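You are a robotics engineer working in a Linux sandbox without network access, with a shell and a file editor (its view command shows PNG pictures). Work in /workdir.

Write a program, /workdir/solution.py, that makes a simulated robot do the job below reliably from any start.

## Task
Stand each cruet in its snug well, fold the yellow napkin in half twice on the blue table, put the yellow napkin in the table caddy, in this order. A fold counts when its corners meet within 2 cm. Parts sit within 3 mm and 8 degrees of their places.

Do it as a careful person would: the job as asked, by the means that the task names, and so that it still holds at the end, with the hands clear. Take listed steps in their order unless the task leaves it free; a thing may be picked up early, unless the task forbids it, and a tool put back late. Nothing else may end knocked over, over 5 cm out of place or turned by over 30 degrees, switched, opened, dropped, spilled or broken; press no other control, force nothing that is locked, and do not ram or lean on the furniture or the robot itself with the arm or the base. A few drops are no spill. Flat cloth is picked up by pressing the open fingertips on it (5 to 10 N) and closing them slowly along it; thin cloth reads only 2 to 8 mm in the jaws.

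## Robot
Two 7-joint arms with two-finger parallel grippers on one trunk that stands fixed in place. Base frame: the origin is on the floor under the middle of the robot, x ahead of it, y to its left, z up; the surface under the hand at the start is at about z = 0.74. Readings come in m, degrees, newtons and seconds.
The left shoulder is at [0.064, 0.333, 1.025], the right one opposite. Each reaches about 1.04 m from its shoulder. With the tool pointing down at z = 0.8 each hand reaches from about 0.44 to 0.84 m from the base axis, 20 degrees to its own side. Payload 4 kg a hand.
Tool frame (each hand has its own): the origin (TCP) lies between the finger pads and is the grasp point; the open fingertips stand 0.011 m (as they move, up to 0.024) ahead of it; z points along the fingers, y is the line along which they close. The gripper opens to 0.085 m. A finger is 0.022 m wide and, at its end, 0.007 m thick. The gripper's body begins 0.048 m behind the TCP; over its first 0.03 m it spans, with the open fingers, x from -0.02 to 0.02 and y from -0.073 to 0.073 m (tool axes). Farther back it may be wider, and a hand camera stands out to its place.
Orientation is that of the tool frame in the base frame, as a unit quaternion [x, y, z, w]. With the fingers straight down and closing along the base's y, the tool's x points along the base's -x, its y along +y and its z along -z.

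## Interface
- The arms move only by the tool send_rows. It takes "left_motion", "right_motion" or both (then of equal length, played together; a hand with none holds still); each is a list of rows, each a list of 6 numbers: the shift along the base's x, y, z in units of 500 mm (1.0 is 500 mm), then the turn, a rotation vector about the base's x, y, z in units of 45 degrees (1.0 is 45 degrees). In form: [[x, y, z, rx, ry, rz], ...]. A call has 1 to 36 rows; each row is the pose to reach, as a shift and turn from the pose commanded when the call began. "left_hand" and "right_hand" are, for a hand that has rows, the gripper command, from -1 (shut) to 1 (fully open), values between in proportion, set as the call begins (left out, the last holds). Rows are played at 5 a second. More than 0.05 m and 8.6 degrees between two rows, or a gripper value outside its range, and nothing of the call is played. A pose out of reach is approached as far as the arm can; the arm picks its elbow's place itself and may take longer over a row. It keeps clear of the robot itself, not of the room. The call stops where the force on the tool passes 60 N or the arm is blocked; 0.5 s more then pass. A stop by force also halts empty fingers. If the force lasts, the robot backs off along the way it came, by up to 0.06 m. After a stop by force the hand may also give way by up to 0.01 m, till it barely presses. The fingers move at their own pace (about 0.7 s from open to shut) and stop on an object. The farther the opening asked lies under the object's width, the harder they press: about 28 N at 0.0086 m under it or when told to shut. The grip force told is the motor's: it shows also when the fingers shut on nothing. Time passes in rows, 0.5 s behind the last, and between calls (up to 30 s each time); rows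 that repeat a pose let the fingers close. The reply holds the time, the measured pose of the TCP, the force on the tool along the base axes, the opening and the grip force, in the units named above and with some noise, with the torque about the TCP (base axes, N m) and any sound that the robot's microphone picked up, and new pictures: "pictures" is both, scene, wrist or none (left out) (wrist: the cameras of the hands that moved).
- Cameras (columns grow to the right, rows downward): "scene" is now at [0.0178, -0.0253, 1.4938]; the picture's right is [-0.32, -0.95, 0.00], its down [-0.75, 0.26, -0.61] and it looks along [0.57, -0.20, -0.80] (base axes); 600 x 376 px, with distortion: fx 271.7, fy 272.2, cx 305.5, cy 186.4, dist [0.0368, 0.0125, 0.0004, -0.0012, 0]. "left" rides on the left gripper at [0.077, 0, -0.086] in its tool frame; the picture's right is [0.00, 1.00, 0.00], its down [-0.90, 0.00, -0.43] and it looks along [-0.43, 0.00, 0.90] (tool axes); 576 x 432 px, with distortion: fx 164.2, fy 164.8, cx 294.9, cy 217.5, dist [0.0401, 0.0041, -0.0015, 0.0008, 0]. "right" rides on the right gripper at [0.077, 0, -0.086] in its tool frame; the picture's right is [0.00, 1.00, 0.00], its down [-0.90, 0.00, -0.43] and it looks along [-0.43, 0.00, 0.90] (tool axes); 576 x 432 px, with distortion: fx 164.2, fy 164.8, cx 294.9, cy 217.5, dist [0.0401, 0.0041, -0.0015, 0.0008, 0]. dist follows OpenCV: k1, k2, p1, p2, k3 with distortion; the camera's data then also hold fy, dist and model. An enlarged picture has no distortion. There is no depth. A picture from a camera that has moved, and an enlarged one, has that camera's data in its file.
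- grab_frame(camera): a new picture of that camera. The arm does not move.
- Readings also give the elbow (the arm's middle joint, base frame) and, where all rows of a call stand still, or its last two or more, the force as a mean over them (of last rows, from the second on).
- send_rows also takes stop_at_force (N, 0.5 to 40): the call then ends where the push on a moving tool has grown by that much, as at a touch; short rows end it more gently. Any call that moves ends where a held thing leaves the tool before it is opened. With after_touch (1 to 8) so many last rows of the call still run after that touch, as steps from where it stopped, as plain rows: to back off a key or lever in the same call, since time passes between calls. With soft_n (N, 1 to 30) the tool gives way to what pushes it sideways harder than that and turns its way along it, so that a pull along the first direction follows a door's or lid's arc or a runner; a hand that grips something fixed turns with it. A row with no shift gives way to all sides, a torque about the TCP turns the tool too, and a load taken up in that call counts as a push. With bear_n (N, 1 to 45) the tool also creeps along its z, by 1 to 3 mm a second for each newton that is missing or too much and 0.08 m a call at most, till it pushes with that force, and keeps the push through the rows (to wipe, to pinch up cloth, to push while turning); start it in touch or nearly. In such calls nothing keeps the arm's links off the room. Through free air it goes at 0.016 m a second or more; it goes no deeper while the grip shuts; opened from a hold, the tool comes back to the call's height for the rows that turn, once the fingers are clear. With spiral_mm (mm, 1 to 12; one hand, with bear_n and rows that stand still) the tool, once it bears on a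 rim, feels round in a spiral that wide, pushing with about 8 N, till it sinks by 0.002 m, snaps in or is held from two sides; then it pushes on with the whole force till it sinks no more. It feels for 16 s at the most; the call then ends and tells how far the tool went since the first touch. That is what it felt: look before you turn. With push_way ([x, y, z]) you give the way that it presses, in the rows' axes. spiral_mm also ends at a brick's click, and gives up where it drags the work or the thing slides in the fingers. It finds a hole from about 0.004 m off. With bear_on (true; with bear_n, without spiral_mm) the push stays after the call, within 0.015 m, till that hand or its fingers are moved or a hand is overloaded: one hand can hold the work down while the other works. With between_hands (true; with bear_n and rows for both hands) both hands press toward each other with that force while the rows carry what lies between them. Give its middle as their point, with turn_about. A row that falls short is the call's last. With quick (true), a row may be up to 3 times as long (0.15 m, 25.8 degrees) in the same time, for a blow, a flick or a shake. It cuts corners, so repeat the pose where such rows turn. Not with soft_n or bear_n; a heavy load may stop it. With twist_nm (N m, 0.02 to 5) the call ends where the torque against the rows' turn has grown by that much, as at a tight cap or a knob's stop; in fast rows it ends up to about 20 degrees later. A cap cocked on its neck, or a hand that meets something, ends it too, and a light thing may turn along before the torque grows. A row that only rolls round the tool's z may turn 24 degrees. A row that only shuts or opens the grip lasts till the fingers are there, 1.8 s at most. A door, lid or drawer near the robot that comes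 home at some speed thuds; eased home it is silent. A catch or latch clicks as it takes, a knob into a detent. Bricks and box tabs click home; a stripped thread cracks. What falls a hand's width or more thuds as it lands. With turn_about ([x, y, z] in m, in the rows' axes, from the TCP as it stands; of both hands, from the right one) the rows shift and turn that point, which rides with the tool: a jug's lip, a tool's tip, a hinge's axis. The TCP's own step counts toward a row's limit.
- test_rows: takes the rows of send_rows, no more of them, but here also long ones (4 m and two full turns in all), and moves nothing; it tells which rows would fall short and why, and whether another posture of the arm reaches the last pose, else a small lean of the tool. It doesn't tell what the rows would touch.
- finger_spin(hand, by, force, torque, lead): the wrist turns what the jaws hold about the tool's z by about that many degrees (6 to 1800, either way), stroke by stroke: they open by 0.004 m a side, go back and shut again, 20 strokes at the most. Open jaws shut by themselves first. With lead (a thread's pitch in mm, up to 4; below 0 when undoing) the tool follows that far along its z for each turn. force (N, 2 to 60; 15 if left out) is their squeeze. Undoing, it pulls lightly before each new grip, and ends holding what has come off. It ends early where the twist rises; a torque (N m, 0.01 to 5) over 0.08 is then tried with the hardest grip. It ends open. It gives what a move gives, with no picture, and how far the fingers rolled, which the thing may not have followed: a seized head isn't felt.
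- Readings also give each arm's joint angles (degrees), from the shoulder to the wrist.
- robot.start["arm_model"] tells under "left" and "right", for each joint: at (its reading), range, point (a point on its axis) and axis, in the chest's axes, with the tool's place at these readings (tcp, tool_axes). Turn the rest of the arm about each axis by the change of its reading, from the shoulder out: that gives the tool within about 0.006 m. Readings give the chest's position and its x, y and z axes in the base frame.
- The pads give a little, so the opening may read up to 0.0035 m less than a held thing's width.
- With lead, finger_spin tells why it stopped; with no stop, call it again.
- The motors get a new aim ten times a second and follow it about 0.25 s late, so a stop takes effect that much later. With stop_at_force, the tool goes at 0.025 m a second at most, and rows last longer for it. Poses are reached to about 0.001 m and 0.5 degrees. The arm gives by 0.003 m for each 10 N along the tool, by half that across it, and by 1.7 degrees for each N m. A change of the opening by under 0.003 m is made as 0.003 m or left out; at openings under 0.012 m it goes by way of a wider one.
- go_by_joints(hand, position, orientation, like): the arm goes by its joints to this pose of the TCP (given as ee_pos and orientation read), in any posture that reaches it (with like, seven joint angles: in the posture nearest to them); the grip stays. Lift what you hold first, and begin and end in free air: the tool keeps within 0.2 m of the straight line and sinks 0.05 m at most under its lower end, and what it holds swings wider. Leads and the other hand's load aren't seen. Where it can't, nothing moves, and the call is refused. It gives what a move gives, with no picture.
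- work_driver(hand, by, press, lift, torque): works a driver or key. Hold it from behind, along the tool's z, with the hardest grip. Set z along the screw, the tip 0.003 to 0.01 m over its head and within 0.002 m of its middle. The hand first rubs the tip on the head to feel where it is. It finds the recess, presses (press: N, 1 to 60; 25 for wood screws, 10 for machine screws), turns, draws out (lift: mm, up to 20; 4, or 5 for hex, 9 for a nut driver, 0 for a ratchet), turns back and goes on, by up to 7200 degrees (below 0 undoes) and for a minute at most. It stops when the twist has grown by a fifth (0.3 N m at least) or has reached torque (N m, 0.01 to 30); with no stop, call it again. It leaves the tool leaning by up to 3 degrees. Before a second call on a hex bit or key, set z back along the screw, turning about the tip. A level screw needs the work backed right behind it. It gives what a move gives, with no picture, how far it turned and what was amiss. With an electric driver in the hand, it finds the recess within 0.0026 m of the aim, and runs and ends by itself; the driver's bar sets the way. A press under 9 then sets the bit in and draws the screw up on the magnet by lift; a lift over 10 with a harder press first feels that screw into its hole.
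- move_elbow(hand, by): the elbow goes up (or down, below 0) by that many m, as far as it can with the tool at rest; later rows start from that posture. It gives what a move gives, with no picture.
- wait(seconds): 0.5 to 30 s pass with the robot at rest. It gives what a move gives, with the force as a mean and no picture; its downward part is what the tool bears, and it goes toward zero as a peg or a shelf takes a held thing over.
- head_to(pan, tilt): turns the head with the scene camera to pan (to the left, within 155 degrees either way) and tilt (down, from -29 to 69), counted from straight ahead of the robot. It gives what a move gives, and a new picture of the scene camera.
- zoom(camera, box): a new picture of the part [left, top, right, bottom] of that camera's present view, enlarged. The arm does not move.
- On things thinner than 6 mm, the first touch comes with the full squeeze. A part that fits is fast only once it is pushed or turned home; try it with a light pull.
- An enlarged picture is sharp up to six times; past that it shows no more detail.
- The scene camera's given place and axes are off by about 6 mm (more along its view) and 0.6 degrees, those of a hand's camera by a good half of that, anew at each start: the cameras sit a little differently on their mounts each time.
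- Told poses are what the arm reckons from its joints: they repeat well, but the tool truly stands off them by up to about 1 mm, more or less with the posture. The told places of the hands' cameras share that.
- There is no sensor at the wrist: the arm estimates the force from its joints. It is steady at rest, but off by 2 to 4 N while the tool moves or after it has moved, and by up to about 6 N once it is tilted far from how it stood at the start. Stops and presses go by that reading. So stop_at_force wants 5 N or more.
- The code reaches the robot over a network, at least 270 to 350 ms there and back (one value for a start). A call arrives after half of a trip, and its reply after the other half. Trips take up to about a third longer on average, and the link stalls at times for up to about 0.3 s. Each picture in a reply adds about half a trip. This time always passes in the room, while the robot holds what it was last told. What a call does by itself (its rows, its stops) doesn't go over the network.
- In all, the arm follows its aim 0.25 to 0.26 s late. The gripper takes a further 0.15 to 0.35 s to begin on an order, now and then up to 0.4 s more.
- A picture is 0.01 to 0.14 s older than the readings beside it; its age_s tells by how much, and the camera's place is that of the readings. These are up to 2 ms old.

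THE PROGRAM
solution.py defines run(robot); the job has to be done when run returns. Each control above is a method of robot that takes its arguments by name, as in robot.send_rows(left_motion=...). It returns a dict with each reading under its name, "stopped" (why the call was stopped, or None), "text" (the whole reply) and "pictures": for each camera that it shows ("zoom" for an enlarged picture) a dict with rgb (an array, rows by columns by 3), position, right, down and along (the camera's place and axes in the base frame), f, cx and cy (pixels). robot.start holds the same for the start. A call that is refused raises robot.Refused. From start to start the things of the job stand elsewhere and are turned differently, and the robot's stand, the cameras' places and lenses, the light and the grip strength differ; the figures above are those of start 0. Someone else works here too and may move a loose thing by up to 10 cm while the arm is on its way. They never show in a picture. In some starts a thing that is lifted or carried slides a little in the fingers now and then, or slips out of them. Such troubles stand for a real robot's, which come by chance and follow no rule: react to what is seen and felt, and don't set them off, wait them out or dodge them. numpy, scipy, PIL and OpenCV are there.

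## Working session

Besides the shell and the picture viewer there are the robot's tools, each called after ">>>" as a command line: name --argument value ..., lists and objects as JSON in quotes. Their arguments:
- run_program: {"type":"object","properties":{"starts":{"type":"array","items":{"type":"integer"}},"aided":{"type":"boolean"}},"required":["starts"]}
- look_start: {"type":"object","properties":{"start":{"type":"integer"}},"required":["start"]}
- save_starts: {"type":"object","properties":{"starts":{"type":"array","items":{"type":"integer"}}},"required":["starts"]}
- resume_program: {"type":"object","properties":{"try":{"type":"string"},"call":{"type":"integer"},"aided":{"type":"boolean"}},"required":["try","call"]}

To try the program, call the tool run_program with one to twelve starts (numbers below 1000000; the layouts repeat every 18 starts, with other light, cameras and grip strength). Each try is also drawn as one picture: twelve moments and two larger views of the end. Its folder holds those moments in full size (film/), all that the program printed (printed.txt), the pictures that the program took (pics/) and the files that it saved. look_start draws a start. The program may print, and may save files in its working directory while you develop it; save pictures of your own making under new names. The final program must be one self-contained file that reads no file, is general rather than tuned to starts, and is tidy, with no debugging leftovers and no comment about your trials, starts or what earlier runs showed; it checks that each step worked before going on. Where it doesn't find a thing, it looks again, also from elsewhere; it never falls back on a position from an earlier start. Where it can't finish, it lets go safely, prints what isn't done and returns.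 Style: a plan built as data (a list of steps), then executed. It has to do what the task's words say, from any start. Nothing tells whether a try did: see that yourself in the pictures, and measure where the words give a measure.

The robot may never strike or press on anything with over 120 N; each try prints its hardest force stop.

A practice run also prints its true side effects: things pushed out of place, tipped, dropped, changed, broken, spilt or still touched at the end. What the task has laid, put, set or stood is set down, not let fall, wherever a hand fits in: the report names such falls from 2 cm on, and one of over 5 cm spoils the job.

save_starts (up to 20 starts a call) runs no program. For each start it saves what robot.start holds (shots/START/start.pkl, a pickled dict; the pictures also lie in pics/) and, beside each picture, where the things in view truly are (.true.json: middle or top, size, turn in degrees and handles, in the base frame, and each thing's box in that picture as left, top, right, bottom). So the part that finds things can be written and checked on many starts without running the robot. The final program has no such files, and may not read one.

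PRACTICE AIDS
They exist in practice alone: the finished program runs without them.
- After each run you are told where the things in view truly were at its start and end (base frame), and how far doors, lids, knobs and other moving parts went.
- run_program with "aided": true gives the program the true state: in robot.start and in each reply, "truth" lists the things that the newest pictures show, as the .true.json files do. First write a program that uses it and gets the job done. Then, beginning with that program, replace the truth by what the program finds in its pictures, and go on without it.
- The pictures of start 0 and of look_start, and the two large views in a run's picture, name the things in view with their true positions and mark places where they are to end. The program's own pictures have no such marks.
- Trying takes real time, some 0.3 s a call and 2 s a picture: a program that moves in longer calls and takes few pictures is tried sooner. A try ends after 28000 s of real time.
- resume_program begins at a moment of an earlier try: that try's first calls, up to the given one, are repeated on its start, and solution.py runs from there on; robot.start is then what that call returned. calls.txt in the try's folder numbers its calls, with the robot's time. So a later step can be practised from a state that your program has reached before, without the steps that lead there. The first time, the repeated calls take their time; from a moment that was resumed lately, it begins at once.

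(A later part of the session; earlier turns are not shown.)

View /workdir/my/a.png

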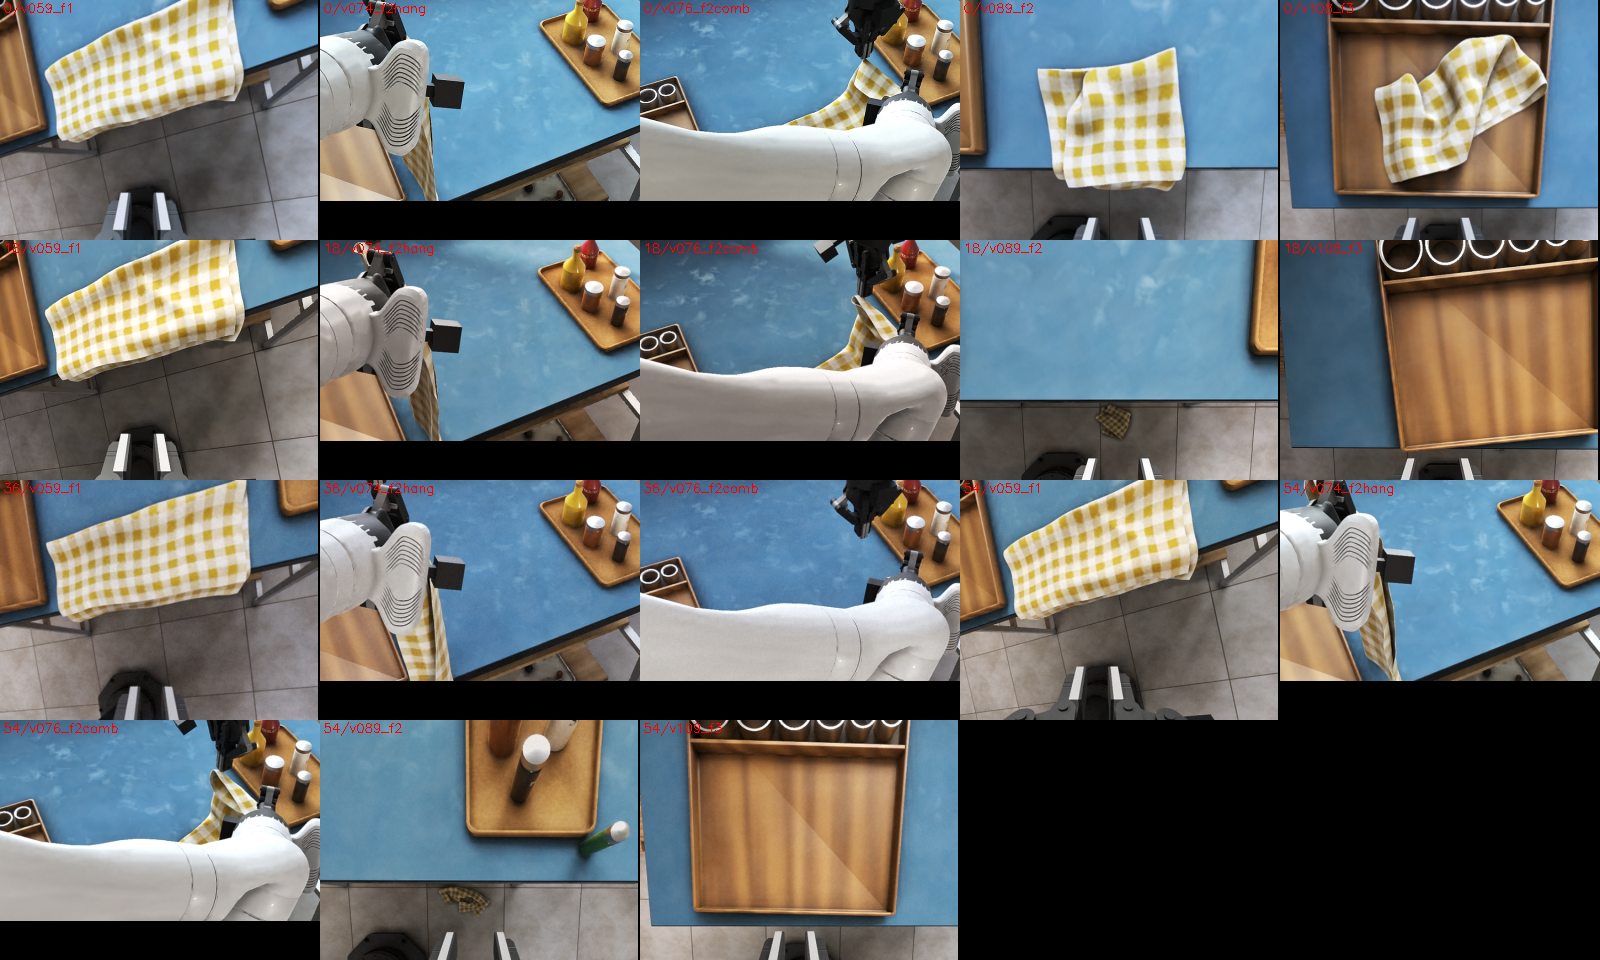

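```bash
cd /workdir; ls; ls src; wc -l src/*.py; cat src/core.py | head -400
```

```text
base.py
lg.py
lib.py
log.txt
m3.py
m4.py
mk.py
mont.py
mont2.py
mv.py
my
old
pics
runs
shots
solution.py
src
start0
t1.py
t2.py
t3.py
t4.py
t5.py
t6.py
t7.py
t8.py
t9.py
v.py
cl.py
cl2.py
cl3.py
core.py
cruets.py
dev.py
main0.py
sight.py
x1.py
x2.py
x3.py
x4.py
x5.py
x6.py
x7.py
   89 src/cl.py
   22 src/cl2.py
   90 src/cl3.py
  294 src/core.py
  389 src/cruets.py
   32 src/dev.py
   10 src/main0.py
  286 src/sight.py
  123 src/x1.py
   51 src/x2.py
   29 src/x3.py
   13 src/x4.py
   39 src/x5.py
   48 src/x6.py
    6 src/x7.py
 1521 total
"""Stand six cruets in their wells, fold the napkin in half twice and lay it in the caddy.

Lengths are in metres and angles in degrees, in the robot's base frame. A pose is a pair of a
position and a rotation. The plan is a list of steps, built in `build_plan` and worked off in `run`.
"""
from collections import namedtuple

import cv2
import numpy as np
from scipy import ndimage
from scipy.optimize import least_squares
from scipy.spatial.transform import Rotation

TABLE_Z = 0.74
UP = np.array([0.0, 0.0, 1.0])
HANDS = ("left", "right")
FULL_GAP = 0.085
WRIST_TO_TCP = 0.3095
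WRIST_REACH = 0.70
HAND_CAMERA = np.array([0.077, 0.0, -0.086])
FREE_Z = 0.93


class Failure(Exception):
    """A step did not work; the message tells what was seen or felt."""


# ---------------------------------------------------------------- geometry

def heading(angle):
    """Level unit vector (or vectors) at `angle` from the base's x axis."""
    a = np.radians(angle)
    return np.stack([np.cos(a), np.sin(a), np.zeros_like(a)], -1)


def angle_of(v):
    return float(np.degrees(np.arctan2(v[1], v[0])))


def wrap(angle):
    return (angle + 180.0) % 360.0 - 180.0


def norm(v):
    return np.linalg.norm(v, axis=-1)


def unit(v):
    return v / np.maximum(norm(v), 1e-12)[..., None]


def at_height(p, z):
    return np.array([p[0], p[1], z], float)


def tool(yaw, tilt, roll=180.0):
    """Fingers down, leaning by `tilt` toward `yaw`; with roll 180 the camera leads."""
    return Rotation.from_euler("ZYZ", [yaw, 180.0 - tilt, roll], degrees=True)


def raised(pose, z):
    """The pose, lifted to height z if it is lower."""
    return at_height(pose[0], max(z, pose[0][2])), pose[1]


def viewpoint(target, distance, yaw, tilt, roll=180.0):
    """The pose in which a hand's camera sees `target` well clear of the fingers."""
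    turn = tool(yaw, tilt, roll)
    return target - turn.apply(HAND_CAMERA + UP * distance), turn


def tip_reach(gap):
    """How far the fingertips stand ahead of the TCP at this opening."""
    return 0.024 - 0.013 * (gap / FULL_GAP) ** 2


# ---------------------------------------------------------------- pictures

class View:
    """An enlarged, distortion-free picture with its pinhole camera."""

    def __init__(self, rgb, origin, axes, focal, centre):
        self.rgb, self.origin, self.axes, self.focal, self.centre = rgb, origin, axes, focal, centre

    def corrected(self, error):
        """The same picture with the camera shifted by error[:3] and turned by error[3:]."""
        axes = Rotation.from_rotvec(error[3:]).as_matrix() @ self.axes
        return View(self.rgb, self.origin + error[:3] @ self.axes, axes, self.focal, self.centre)

    def coarse(self, point, cell):
        """The picture shrunk until a pixel is at least `cell` wide at the distance of `point`."""
        scale = min(1.0, norm(point - self.origin) / self.focal / cell)
        rgb = cv2.resize(self.rgb, None, fx=scale, fy=scale, interpolation=cv2.INTER_AREA)
        return View(rgb, self.origin, self.axes, self.focal * scale, (self.centre + 0.5) * scale - 0.5)

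    def pixels(self, points):
        d = (points - self.origin) @ self.axes.T
        return self.centre + self.focal * d[..., :2] / np.maximum(d[..., 2:], 1e-3)

    def inside(self, pixels, margin=2):
        size = np.array(self.rgb.shape[1::-1])
        return np.all((pixels >= margin) & (pixels < size - margin), -1)

    def on_plane(self, pixels, z):
        """Where the rays through these pixels meet the level plane at height z."""
        x = (pixels - self.centre) / self.focal
        rays = np.concatenate([x, np.ones_like(x[..., :1])], -1) @ self.axes
        return self.origin + rays * (z - self.origin[2]) / rays[..., 2:]


def sample(image, pixels):
    """Values of an image at a two-dimensional array of pixel places."""
    return cv2.remap(image, pixels.astype(np.float32), None, cv2.INTER_LINEAR, borderMode=cv2.BORDER_REPLICATE)


# ---------------------------------------------------------------- the robot

class Arm:
    """Kinematics of one arm, from the robot's own model of it."""

    def __init__(self, start, hand):
        model, chest = start["arm_model"][hand], np.array(start["chest position"])
        self.side = 1 if hand == "left" else -1
        self.home = np.radians(model["at"])
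        self.limits = np.array(model["range"])
        self.points = np.array(model["point"]) + chest
        self.axes = unit(np.array(model["axis"]))
        self.tcp = np.array(model["tcp"]) + chest
        self.frame = Rotation.from_matrix(np.array(model["tool_axes"]).T).as_matrix()
        self.shoulder = self.points[1]

    def bearing(self, point):
        return angle_of(point - self.shoulder)

    def stretch(self, pose):
        """Distance of the wrist from the shoulder at this pose."""
        return norm(pose[0] - pose[1].apply(UP * WRIST_TO_TCP) - self.shoulder)

    def forward(self, joints):
        turn, shift, points, axes = np.eye(3), np.zeros(3), [], []
        for point, axis, change in zip(self.points, self.axes, joints - self.home):
            points.append(turn @ point + shift)
            axes.append(turn @ axis)
            step = cv2.Rodrigues(axes[-1] * change)[0]
            turn, shift = step @ turn, step @ (shift - points[-1]) + points[-1]
        return turn @ self.tcp + shift, turn @ self.frame, np.array(points), np.array(axes)

    def swivel(self, points):
        """How far the elbow leans outward from straight above the shoulder-wrist line."""
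        line = unit(points[5] - points[1])
        aside = unit(np.cross(UP, line))
        elbow = points[3] - points[1]
        return self.side * np.arctan2(elbow @ aside, elbow @ np.cross(line, aside))

    def solve(self, pose, swivel=20.0):
        """Joint angles for a pose with the elbow up, or None if there are none within the limits."""
        goal, frame, lean = pose[0], pose[1].as_matrix(), np.radians(swivel)
        toward = np.radians(self.bearing(goal - frame[:, 2] * WRIST_TO_TCP))
        joints = np.array([-self.side * toward - lean, 0.8, -lean, 1.3, lean, 0.9, 0.0])
        _, now, _, axes = self.forward(joints)
        d = now.T @ frame
        joints[6] = np.arctan2(d[1, 0] - d[0, 1], d[0, 0] + d[1, 1]) * np.sign(axes[6] @ now[:, 2])
        for _ in range(30):
            tcp, now, points, axes = self.forward(joints)
            turn = cv2.Rodrigues(frame @ now.T)[0].ravel()
            miss = np.r_[goal - tcp, 0.3 * turn, 0.1 * (lean - self.swivel(points))]
            if np.abs(miss).max() < 5e-4:
                angles = wrap(np.degrees(joints))
                free = (angles > self.limits[:, 0] + 4) & (angles < self.limits[:, 1] - 4)
                return angles if free.all() else None
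            slopes = np.vstack([np.cross(axes, tcp - points).T, 0.3 * axes.T, np.zeros(7)])
            for i in range(4):
                moved = points.copy()
                moved[i + 1:] += 1e-4 * np.cross(axes[i], points[i + 1:] - points[i])
                slopes[6, i] = 1e3 * (self.swivel(moved) - self.swivel(points))
            step = np.linalg.solve(slopes.T @ slopes + 1e-5 * np.eye(7), slopes.T @ miss)
            joints = joints + step * min(1.0, 0.4 / np.abs(step).max())
        return None


class Rig:
    """The robot with its latest readings: moves in base coordinates, and calibrated views."""

    def __init__(self, robot):
        self.robot, self.state = robot, robot.start
        self.arms = {hand: Arm(robot.start, hand) for hand in HANDS}
        self.lenses = {name: self.view_of(picture) for name, picture in robot.start["pictures"].items()}
        self.start_poses = {hand: self.pose(hand) for hand in HANDS}
        self.camera_errors = {name: np.zeros(6) for name in self.lenses}

    @staticmethod
    def view_of(picture):
        axes = np.array([picture["right"], picture["down"], picture["along"]], float)
        return View(picture["rgb"], np.array(picture["position"], float), axes, picture["f"],
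                    np.array([picture["cx"], picture["cy"]]))

    def call(self, name, **arguments):
        reply = getattr(self.robot, name)(**arguments)
        if "left_ee_pos" in reply:
            self.state = reply
        DEV.called(self, name, arguments, reply)  #dbg
        return reply

    def pose(self, hand):
        return np.array(self.state[hand + "_ee_pos"]), Rotation.from_quat(self.state[hand + "_orientation"])

    def gap(self, hand):
        return self.state[hand + "_finger_gap"]

    def follow(self, paths, step=0.045, grip=None, hold=1, **options):
        """Lead the hands together through their poses; returns why the robot stopped, if it did."""
        rows = {hand: [self.pose(hand)] for hand in paths}
        for goals in zip(*paths.values()):
            legs = [(rows[hand][-1], p - rows[hand][-1][0], (r * rows[hand][-1][1].inv()).as_rotvec())
                    for hand, (p, r) in zip(paths, goals)]
            count = int(max(max(norm(shift) / step, np.degrees(norm(turn)) / 7.5) for _, shift, turn in legs)) + 1
            for hand, ((p, r), shift, turn) in zip(paths, legs):
                rows[hand] += [(p + shift * k / count, Rotation.from_rotvec(turn * k / count) * r)
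                               for k in range(1, count + 1)]
        rows = {hand: poses[1:] + poses[-1:] * hold for hand, poses in rows.items()}
        for first in range(0, len(next(iter(rows.values()))), 36):
            arguments = dict(options)
            for hand, poses in rows.items():
                p0, r0 = self.pose(hand)
                arguments[hand + "_motion"] = [
                    np.r_[(p - p0) / 0.5, (r * r0.inv()).as_rotvec(degrees=True) / 45].tolist()
                    for p, r in poses[first:first + 36]]
                if grip is not None:
                    arguments[hand + "_hand"] = float(np.clip(2 * grip / FULL_GAP - 1, -1, 1))
            stopped = self.call("send_rows", **arguments)["stopped"]
            if stopped:
                return stopped
        return None

    def move(self, hand, *poses, **options):
        return self.follow({hand: poses}, **options)

    def shift(self, hand, by, **options):
        p, r = self.pose(hand)
        return self.move(hand, (p + by, r), **options)

    def grip(self, hand, gap):
        return self.shift(hand, np.zeros(3), grip=gap, hold=0)

    def arrived(self, hand, pose, within=0.005):
        p, r = self.pose(hand)
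        return norm(p - pose[0]) < within and np.degrees((r * pose[1].inv()).magnitude()) < 4

    def swing(self, hand, pose):
        """Rise into free air, go by the joints into the posture with the elbow up, and come down."""
        if self.pose(hand)[0][2] < FREE_Z - 0.02:
            self.move(hand, raised(self.pose(hand), FREE_Z), hold=0)
        above = raised(pose, FREE_Z)
        for swivel in (20, 0, 40, -20):
            joints = self.arms[hand].solve(above, swivel)
            if joints is None:
                continue
            try:
                self.call("go_by_joints", hand=hand, position=above[0].tolist(),
                          orientation=above[1].as_quat().tolist(), like=joints.tolist())
                break
            except self.robot.Refused:
                DEV.log("refused swing", swivel)  #dbg
                continue
        if not self.arrived(hand, pose):
            self.move(hand, above, pose)
        return self.arrived(hand, pose, 0.02)

    def turn_head(self, point):
        sight = point - self.lenses["scene"].origin
        tilt = float(np.degrees(np.arctan2(-sight[2], norm(sight[:2]))))
        reply = self.call("head_to", pan=angle_of(sight), tilt=min(tilt, 68.0))
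        self.lenses["scene"] = self.view_of(reply["pictures"]["scene"])

    def camera(self, name):
        """The whole view of a camera from where it is now, without a picture."""
        lens = self.lenses[name]
        if name not in HANDS:
            return lens
        (p0, r0), (p, r) = self.start_poses[name], self.pose(name)
        turn = r * r0.inv()
        return View(lens.rgb, p + turn.apply(lens.origin - p0), turn.apply(lens.axes), lens.focal, lens.centre)

    def look(self, name, point, radius):
        """An enlarged picture of what lies within `radius` of a point."""
        whole = self.camera(name)
        size = np.array(whole.rgb.shape[1::-1])
        corners = whole.pixels(point + radius * np.vstack([heading(np.arange(0, 360, 45)), UP * 0.5]))
        low, high = corners.min(0), corners.max(0)
        half = size / 2 * np.clip(((high - low) / size).max(), 1 / 6, 1)
        middle = np.clip((low + high) / 2, half, size - half)
        box = np.r_[middle - half, middle + half].round().astype(int).tolist()
        picture = self.call("zoom", camera=name, box=box)["pictures"]["zoom"]
        return self.view_of(picture).corrected(self.camera_errors[name])
```

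```bash
cd /workdir; cat src/cl.py src/cl2.py src/cl3.py src/x7.py | head -600
```

```text
import re
def start_no(): return int(re.findall(r'start(\d+)', os.getcwd())[-1])
def corners(): return np.array(DEV.T['yellow napkin']['own_corners'])
def snap(job, tag, cam='scene', r=0.27):
    DEV.tag = tag; job.rig.look(cam, np.array([0.63, -0.33, 0.78]), r)
    n = DEV.T['yellow napkin']; DEV.log('NAP', tag, n['own_corners'], 'top', n['top_z'], n['lies_open']); return corners()
def top(job, tag, P=None, d=0.33):
    P = corners().mean(0) if P is None else P
    park(job, 'left'); job.rig.swing('right', viewpoint(at_height(P, 0.74), d, 0, 20))
    DEV.tag = tag; job.rig.look('right', at_height(P, 0.74), 0.22 * d / 0.33)
    n = DEV.T['yellow napkin']; DEV.log('NAP', tag, n['own_corners'], 'top', n['top_z'], n['lies_open']); return corners()
def tips(point, height, ridge, lean, sway=0.0, gap=0.0, roll=180, z0=TABLE_Z):
    turn = Rotation.from_rotvec(heading(ridge) * np.radians(sway)) * tool(ridge, lean, roll)
    axes = turn.as_matrix()
    return at_height(point, z0 + height + 0.011 * abs(axes[2, 0])) - axes[:, 2] * tip_reach(gap), turn
def least_lean(job, hand, point, height, ridge, sway=0, least=0, lim=0.69):
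    for lean in range(least, 60):
        if job.rig.arms[hand].stretch(tips(point, height, ridge, lean, sway)) < lim: break
    return lean
DOWN = dict(push_way=[0, 0, -1])
def still(job, hands, **k): return job.rig.follow({h: [job.rig.pose(h)] for h in hands}, **k)
def backed(pose, z):
    along = pose[1].apply(UP)
    return pose[0] + along * (z - pose[0][2]) / along[2], pose[1]
def check(job, poses, tag=''):
    for h, p in poses.items():
        if not job.rig.arrived(h, p, 0.008):
            why = [l for l in job.rig.state['text'].split('\n') if 'row' in l]
            DEV.log('SHORT', tag, h, mm(job.rig.pose(h)[0] - p[0]), why); raise Failure(f'short {tag} {h} {mm(job.rig.pose(h)[0] - p[0])} {why}')
def approach(job, poses, g):
    rig = job.rig
    if 'left' not in poses: park(job, 'left')
    for h in ('right', 'left'):
        if h in poses: rig.swing(h, backed(poses[h], FREE_Z))
    rig.follow({h: [raised(backed(p, 0.80), 0.81), raised(p, p[0][2] + 0.025), p] for h, p in poses.items()}, grip=g, hold=2)
    check(job, poses, 'approach')
def leave(job, hands):
    rig = job.rig
    rig.follow({h: [raised(rig.pose(h), 0.80), backed(raised(rig.pose(h), 0.80), FREE_Z)] for h in hands}, hold=0, step=0.035)
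def drag(job, moves, N=5):
    """moves: {hand: (P, Q, ridge)}"""
    rig = job.rig; A = {}; B = {}
    for h, (P, Q, ridge) in moves.items():
        lean = max(least_lean(job, h, X, 0.03, ridge) for X in (P, Q))
        A[h] = tips(P, 0.003, ridge, lean); B[h] = at_height(Q - P, 0)
    approach(job, A, 0)
    still(job, A, bear_n=N, **DOWN)
    rig.follow({h: [(rig.pose(h)[0] + B[h], rig.pose(h)[1])] for h in A}, step=0.012, hold=0, bear_n=N, **DOWN)
    leave(job, A)
def pinch(job, poses, g, N=7):
    rig = job.rig
    approach(job, poses, g)
    still(job, poses, bear_n=N, hold=2, **DOWN)
    for gap in np.linspace(g, 0, int(np.ceil(g / 0.015)) + 1)[1:]:
        still(job, poses, bear_n=N, grip=gap, **DOWN)
    rig.follow({h: [(rig.pose(h)[0] + UP * 0.03, rig.pose(h)[1])] for h in poses}, step=0.01, grip=0, hold=0)
    DEV.log('GAPS', [rig.gap(h) for h in poses])
def run(robot):
    try: trial(robot)
    except Failure as e: print('FAILED', e)
def mm(v): return (np.array(v) * 1000).round().astype(int).tolist()
def spread(c): return mm(max(norm(a - b) for a in c for b in c)), mm(max(norm((a - b)[:2]) for a in c for b in c))
X, Y = heading(0), heading(90)
class Hold:
    def __init__(s, job, P, ridge, lean, g, h=0.004, N=7):
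        s.job, s.lean, s.ridge = job, lean, ridge; s.M = at_height(np.mean(list(P.values()), 0), 0)
        s.off = {k: (p - s.M)[:2] @ heading(ridge)[:2] for k, p in P.items()}
        pinch(job, {k: tips(P[k], h, ridge, lean[k], gap=g) for k in P}, g, N)
    def go(s, pts, z0=TABLE_Z, **kw):
        w = [{k: tips(at_height(m, 0) + heading(u) * o, ht, u, s.lean[k], sway, z0=z0) for k, o in s.off.items()} for m, ht, u, sway in pts]
        s.job.rig.follow({k: [q[k] for q in w] for k in s.off}, **kw); check(s.job, w[-1], 'hold')
    def release(s, d, g=0.02):
        rig = s.job.rig; still(s.job, s.off, grip=g, hold=2)
        rig.follow({h: [(rig.pose(h)[0] + d * 0.02 + UP * 0.03, rig.pose(h)[1])] for h in s.off}, step=0.012, hold=0); leave(s.job, s.off)
def flatten(job, far=0.42):
    c = snap(job, 'start')
    drag(job, {'right': (c[1] - X * 0.016 - Y * 0.025, np.array([0.46, -0.19, 0]), 0)}); c = snap(job, 'd1')
    P = c[3] + Y * 0.025; H = c[1] + X * 0.02 - Y * 0.02
    drag(job, {'left': (H, H, -50), 'right': (P, H + heading(-43) * far, 0)}, N=7); return top(job, 'flat')
def fold1(job, c, g=0.04, sway=15):
    e = unit(at_height(c[1] - c[2], 0))
    ML = c[1] + unit(c[0] - c[1]) * 0.167; MR = c[2] + unit(c[3] - Y * 0.02 - c[2]) * 0.167
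    P = {'left': ML - e * 0.025, 'right': MR + e * 0.025}; ridge = angle_of(MR - ML)
    H = Hold(job, P, ridge, {'left': least_lean(job, 'left', P['left'], 0.06, ridge), 'right': 5}, g)
    E = np.array([0.48, -0.32, 0]); d = -X
    H.go([(H.M, 0.09, ridge, 8), (H.M, 0.175, ridge, 20), (E - d * 0.21, 0.175, -90, 30)], step=0.015, hold=4)
    H.go([(E - d * 0.17, 0.135, -90, 30), (E - d * 0.025, 0.025, -90, sway), (E, 0.012, -90, sway)], step=0.012, hold=2)
    H.release(d); c = top(job, 'f1'); print('fold1', mm(c[0] - c[1]), mm(c[3] - c[2]), 'len', mm(norm(c[1] - c[2])), mm(norm(c[0] - c[3]))); return c

EDGE = 0.448
class Hold2:
    """Hands on one line; each has its own twist and lean."""
    def __init__(s, job, P, line, twist, lean, g, h=0.004, N=7):
        s.job, s.lean, s.line, s.twist = job, lean, line, twist; s.M = at_height(np.mean(list(P.values()), 0), 0)
        s.off = {k: (p - s.M)[:2] @ heading(line)[:2] for k, p in P.items()}
        pinch(job, {k: tips(P[k], h, line + twist[k], lean[k], gap=g) for k in P}, g, N)
    def go(s, pts, z0=TABLE_Z, **kw):
        w = [{k: tips(at_height(m, 0) + heading(u) * o, ht, u + s.twist[k] * tw, s.lean[k], sway, z0=z0) for k, o in s.off.items()} for m, ht, u, sway, tw in pts]
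        s.job.rig.follow({k: [q[k] for q in w] for k in s.off}, **kw); check(s.job, w[-1], 'hold')
    def release(s, d, g=0.02):
        rig = s.job.rig; still(s.job, s.off, grip=g, hold=2)
        rig.follow({h: [(rig.pose(h)[0] + d * 0.02 + UP * 0.03, rig.pose(h)[1])] for h in s.off}, step=0.012, hold=0); leave(s.job, s.off)
def comb(H, y, sway, tag, hc=0.04, end=0.012):
    F = np.array([EDGE - 0.035, y, 0]); E = np.array([EDGE + 0.19, y, 0])
    H.go([(H.M, 0.09, H.line, 0, 1), (H.M, 0.18, H.line, 0, 1)], step=0.015, hold=0)
    H.go([(H.M + (F - H.M) * s, 0.18, H.line + (-90 - H.line) * s, 0, 1 - s) for s in (0.25, 0.5, 0.75, 1)], step=0.02, hold=3)
    c = snap(H.job, tag + 'hang'); DEV.log('R',tag, 'hang', [H.job.rig.gap(h) for h in H.off], mm(c[0] - c[1]), mm(c[3] - c[2]), mm(c[1] - c[2]))
    H.go([(F, hc, -90, sway, 0), (E - X * 0.06, hc, -90, sway, 0), (E, end, -90, sway, 0)], step=0.015, hold=2)
    c = snap(H.job, tag + 'laid'); DEV.log('R',tag, 'laid', mm(c[0] - c[1]), mm(c[3] - c[2]), mm(c[1] - c[2]))
    return E

OVER = 0.022
def face(p, yaw, pitch=35):
    t = tool(yaw, 90 - pitch, 270); return np.array(p, float) - t.apply(UP) * 0.024, t
def tip_at(y, yaw, z=0.005): return np.array([EDGE - 0.003 - 0.011 * abs(np.sin(np.radians(yaw))), y, TABLE_Z + z])
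def face_grasp(job, P, yaw, g=0.05, tag='fg', pitch=35):
    rig = job.rig
    for h in HANDS:
        if h not in P: park(job, h)
    for h in ('right', 'left'):
        if h in P: rig.swing(h, face(at_height(P[h] - heading(yaw[h]) * 0.04, FREE_Z), yaw[h], pitch))
    rig.follow({h: [face(P[h] - heading(yaw[h]) * 0.04, yaw[h], pitch)] for h in P}, grip=g, step=0.035, hold=1)
    goal = {h: face(P[h], yaw[h], pitch) for h in P}
    st = rig.follow({h: [goal[h]] for h in P}, step=0.012, hold=2, stop_at_force=10); check(job, goal, 'face')
    for h in P: DEV.tag = tag + 'open' + h[0]; rig.look(h, P[h], 0.05)
    still(job, P, grip=0.025, hold=0); still(job, P, grip=0, hold=0)
    DEV.log('R', tag, 'gaps', [rig.gap(h) for h in P], st)
def lead(job, pose_of, pts, **kw):
    w = {h: [pose_of[h](q[h]) for q in pts] for h in pose_of}
    job.rig.follow(w, **kw); check(job, {h: q[-1] for h, q in w.items()}, 'lead')
def face_release(job, yaw, g=0.016, rise=0.0):
    rig = job.rig; still(job, yaw, grip=g, hold=1)
    rig.follow({h: [(rig.pose(h)[0] - heading(yaw[h]) * 0.035 + UP * rise, rig.pose(h)[1])] for h in yaw}, step=0.01, hold=0)
    rig.follow({h: [raised(rig.pose(h), FREE_Z)] for h in yaw}, hold=0)
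def overhang(job, c):
    for i in range(2):
        more = [c[j][0] - (EDGE - OVER) for j in (1, 2)]
        if max(np.abs(more)) < 0.005: break
        A, B = c[1] + X * 0.045 - Y * 0.025, c[2] + X * 0.045 + Y * 0.025
        drag(job, {'left': (A, A - X * more[0], -50), 'right': (B, B - X * more[1], 0)}); c = top(job, 'over'); DEV.log('R over', mm(c[1:3]))
    return c
def fold_one(job, c, yc=-0.315):
    yaw = {'left': -20, 'right': 32}; held = {'left': c[1], 'right': c[2]}
    P = {'left': tip_at(c[1][1] - 0.018, yaw['left']), 'right': tip_at(c[2][1] + 0.02, yaw['right'])}; face_grasp(job, P, yaw)
    off = {h: at_height(P[h] - held[h], 0) for h in P}; ym = np.mean([P[h][1] for h in P])
    po = {h: (lambda p, h=h: face(p, yaw[h])) for h in P}
    def at(x, z): return {h: np.array([x, P[h][1] - ym + yc, TABLE_Z + z]) for h in P}
    lead(job, po, [{h: P[h] + UP * 0.05 for h in P}, at(EDGE + 0.03, 0.20), at(EDGE + 0.03, 0.36), at(EDGE - 0.04, 0.36)], step=0.025, hold=2)
    x = EDGE - OVER + 0.215
    lead(job, po, [at(EDGE - 0.03, 0.14), at(x, 0.14)], step=0.02, hold=2)
    c = snap(job, 'f1comb'); DEV.log('R f1 comb', mm(c))
    x += max(0, EDGE - OVER + 0.006 - (c[0][0] + c[3][0]) / 2); lead(job, po, [at(x, 0.14)], step=0.01, hold=1); c = snap(job, 'f1comb2'); DEV.log('R f1 comb', mm(c))
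    def target(c): return {'left': at_height(c[0] + off['left'], TABLE_Z + 0.01), 'right': at_height(c[3] + off['right'], TABLE_Z + 0.01)}
    T = target(c)
    lead(job, po, [{h: T[h] + X * 0.15 + UP * 0.14 for h in P}, {h: T[h] + X * 0.04 + UP * 0.05 for h in P}], step=0.015, hold=2)
    c = snap(job, 'f1near'); DEV.log('R f1 near', mm(c)); T = target(c)
    lead(job, po, [{h: T[h] + UP * 0.01 for h in P}, T], step=0.01, hold=2)
    c = snap(job, 'f1laid'); DEV.log('R f1 laid', mm(c[1] - c[0]), mm(c[2] - c[3]))
    face_release(job, yaw)
    c = top(job, 'f1'); print('fold1', mm(c[1] - c[0]), mm(c[2] - c[3]), mm(c[[0, 3], 0])); return c
def fold_two(job, c, crest, y0=-0.145):
    rig = job.rig; yaw = {'left': -40}; A = (c[0] + c[1]) / 2; B = (c[2] + c[3]) / 2; n = heading(angle_of(A - B) - 90); e = unit(at_height(B - A, 0))
    ML = A + n * 0.165; P = {'left': tip_at(A[1] - 0.022, yaw['left'])}
    g = 0.04 if crest else 0.045; ridge = 90 if crest else 0
    P['right'] = at_height(ML + e * 0.022 - n * 0.02 if crest else ML + e * 0.032 - n * 0.018, TABLE_Z)
    face_grasp(job, {'left': P['left']}, yaw, tag='fg2')
    pose = tips(P['right'], 0.006, ridge, 0, gap=g); rig.swing('right', raised(pose, FREE_Z)); rig.move('right', raised(pose, pose[0][2] + 0.025), pose, grip=g, hold=2); check(job, {'right': pose}, 'ML')
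    still(job, ['right'], bear_n=7, hold=2, **DOWN)
    for gap in np.linspace(g, 0, 4)[1:]: still(job, ['right'], bear_n=7, grip=gap, **DOWN)
    DEV.log('R ML gap', rig.gap('right'))
    po = {'left': lambda p: face(p, yaw['left']), 'right': lambda p: tips(p, p[2] - TABLE_Z, ridge, 0)}
    def at(y, z, dx=0): return {'left': np.array([P['left'][0] + dx, y, TABLE_Z + z]), 'right': np.array([P['right'][0] + dx, y, TABLE_Z + z - (0 if crest else 0.02)])}
    lead(job, po, [{h: P[h] + UP * 0.04 for h in P}, at(-0.22, 0.2), at(-0.22, 0.345), at(y0, 0.345)], step=0.02, hold=4)
    c = snap(job, 'f2hang'); DEV.log('R f2 hang', mm(c)); z = 0.345 - (min(c[2][2], c[3][2]) - TABLE_Z) + 0.005
    lead(job, po, [at(y0, z), at(y0 - 0.07, z - 0.025), at(y0 - 0.15, z - 0.08), at(y0 - 0.275, 0.14)], step=0.015, hold=2)
    c = snap(job, 'f2comb'); DEV.log('R f2 comb', mm(c))
    def target(c):
        B = (c[2] + c[3]) / 2; return {h: at_height(P[h] + B - A, TABLE_Z + 0.012) for h in P}
    T = target(c)
    lead(job, po, [{h: T[h] - Y * 0.15 + UP * 0.14 for h in P}, {h: T[h] - Y * 0.04 + UP * 0.05 for h in P}], step=0.015, hold=2)
    c = snap(job, 'f2near'); DEV.log('R f2 near', mm(c)); T = target(c)
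    lead(job, po, [{h: T[h] + UP * 0.01 for h in P}, T], step=0.01, hold=2)
    c = snap(job, 'f2laid'); DEV.log('R f2 laid', mm(c - c[3]))
    still(job, ['right'], grip=0.03, hold=2); rig.move('right', raised(rig.pose('right'), FREE_Z), step=0.03, hold=0)
    face_release(job, yaw)
    c = top(job, 'f2', c[3] + X * 0.08 - Y * 0.08, 0.25); print('fold2', spread(c), mm(c - c[3]), mm(c[3])); return c
def transfer(job, c, both):
    A = c.mean(0); yaw = {'left': -30, 'right': 55} if both else {'left': -15}
    P = {'left': tip_at(A[1] - (0.022 if both else 0.06), yaw['left'], 0.007)}
    if both: P['right'] = tip_at(A[1] - 0.135, yaw['right'], 0.007)
    face_grasp(job, P, yaw, g=0.06, tag='fg3')
    C = np.array(DEV.T['table caddy']['centre']); mid = C + heading(DEV.T['table caddy']['yaw'] + 90) * -0.034
    def at(x, y, z): return {h: np.array([x, y + P[h][1] - (A[1] - 0.08), TABLE_Z + z]) for h in P}
    po = {h: (lambda p, h=h: face(p, yaw[h])) for h in P}; ym = A[1] - 0.08
    lead(job, po, [at(EDGE, ym, 0.05), at(EDGE + 0.08, ym, 0.16), at(EDGE + 0.1, ym, 0.22)], step=0.015, hold=1)
    po = {h: (lambda p, h=h: face(p, yaw[h], 50)) for h in P}
    lead(job, po, [at(mid[0] + 0.05, mid[1], 0.22), at(mid[0] + 0.09, mid[1], 0.2)], step=0.025, hold=4); c = snap(job, 'f3hang', r=0.5)
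    lead(job, po, [at(mid[0] + 0.09, mid[1], 0.165), at(mid[0] + 0.05, mid[1], 0.145), at(mid[0] - 0.035, mid[1], 0.05), at(mid[0] - 0.06, mid[1], 0.028)], step=0.012, hold=2)
    face_release(job, yaw, rise=0.025)
    c = top(job, 'f3', mid, 0.28); print('caddy', spread(c), mm(c - c[3]))
def trial(robot):
    job = Job(robot); rig = job.rig; DEV.truth(robot.start); k = start_no() // 18
    park(job, 'left'); rig.turn_head(np.array([0.6, -0.3, 0.74]))
    c = fold_one(job, overhang(job, flatten(job, 0.40)))
    c = fold_two(job, c, k % 2)
    transfer(job, c, k // 2 % 2)
```

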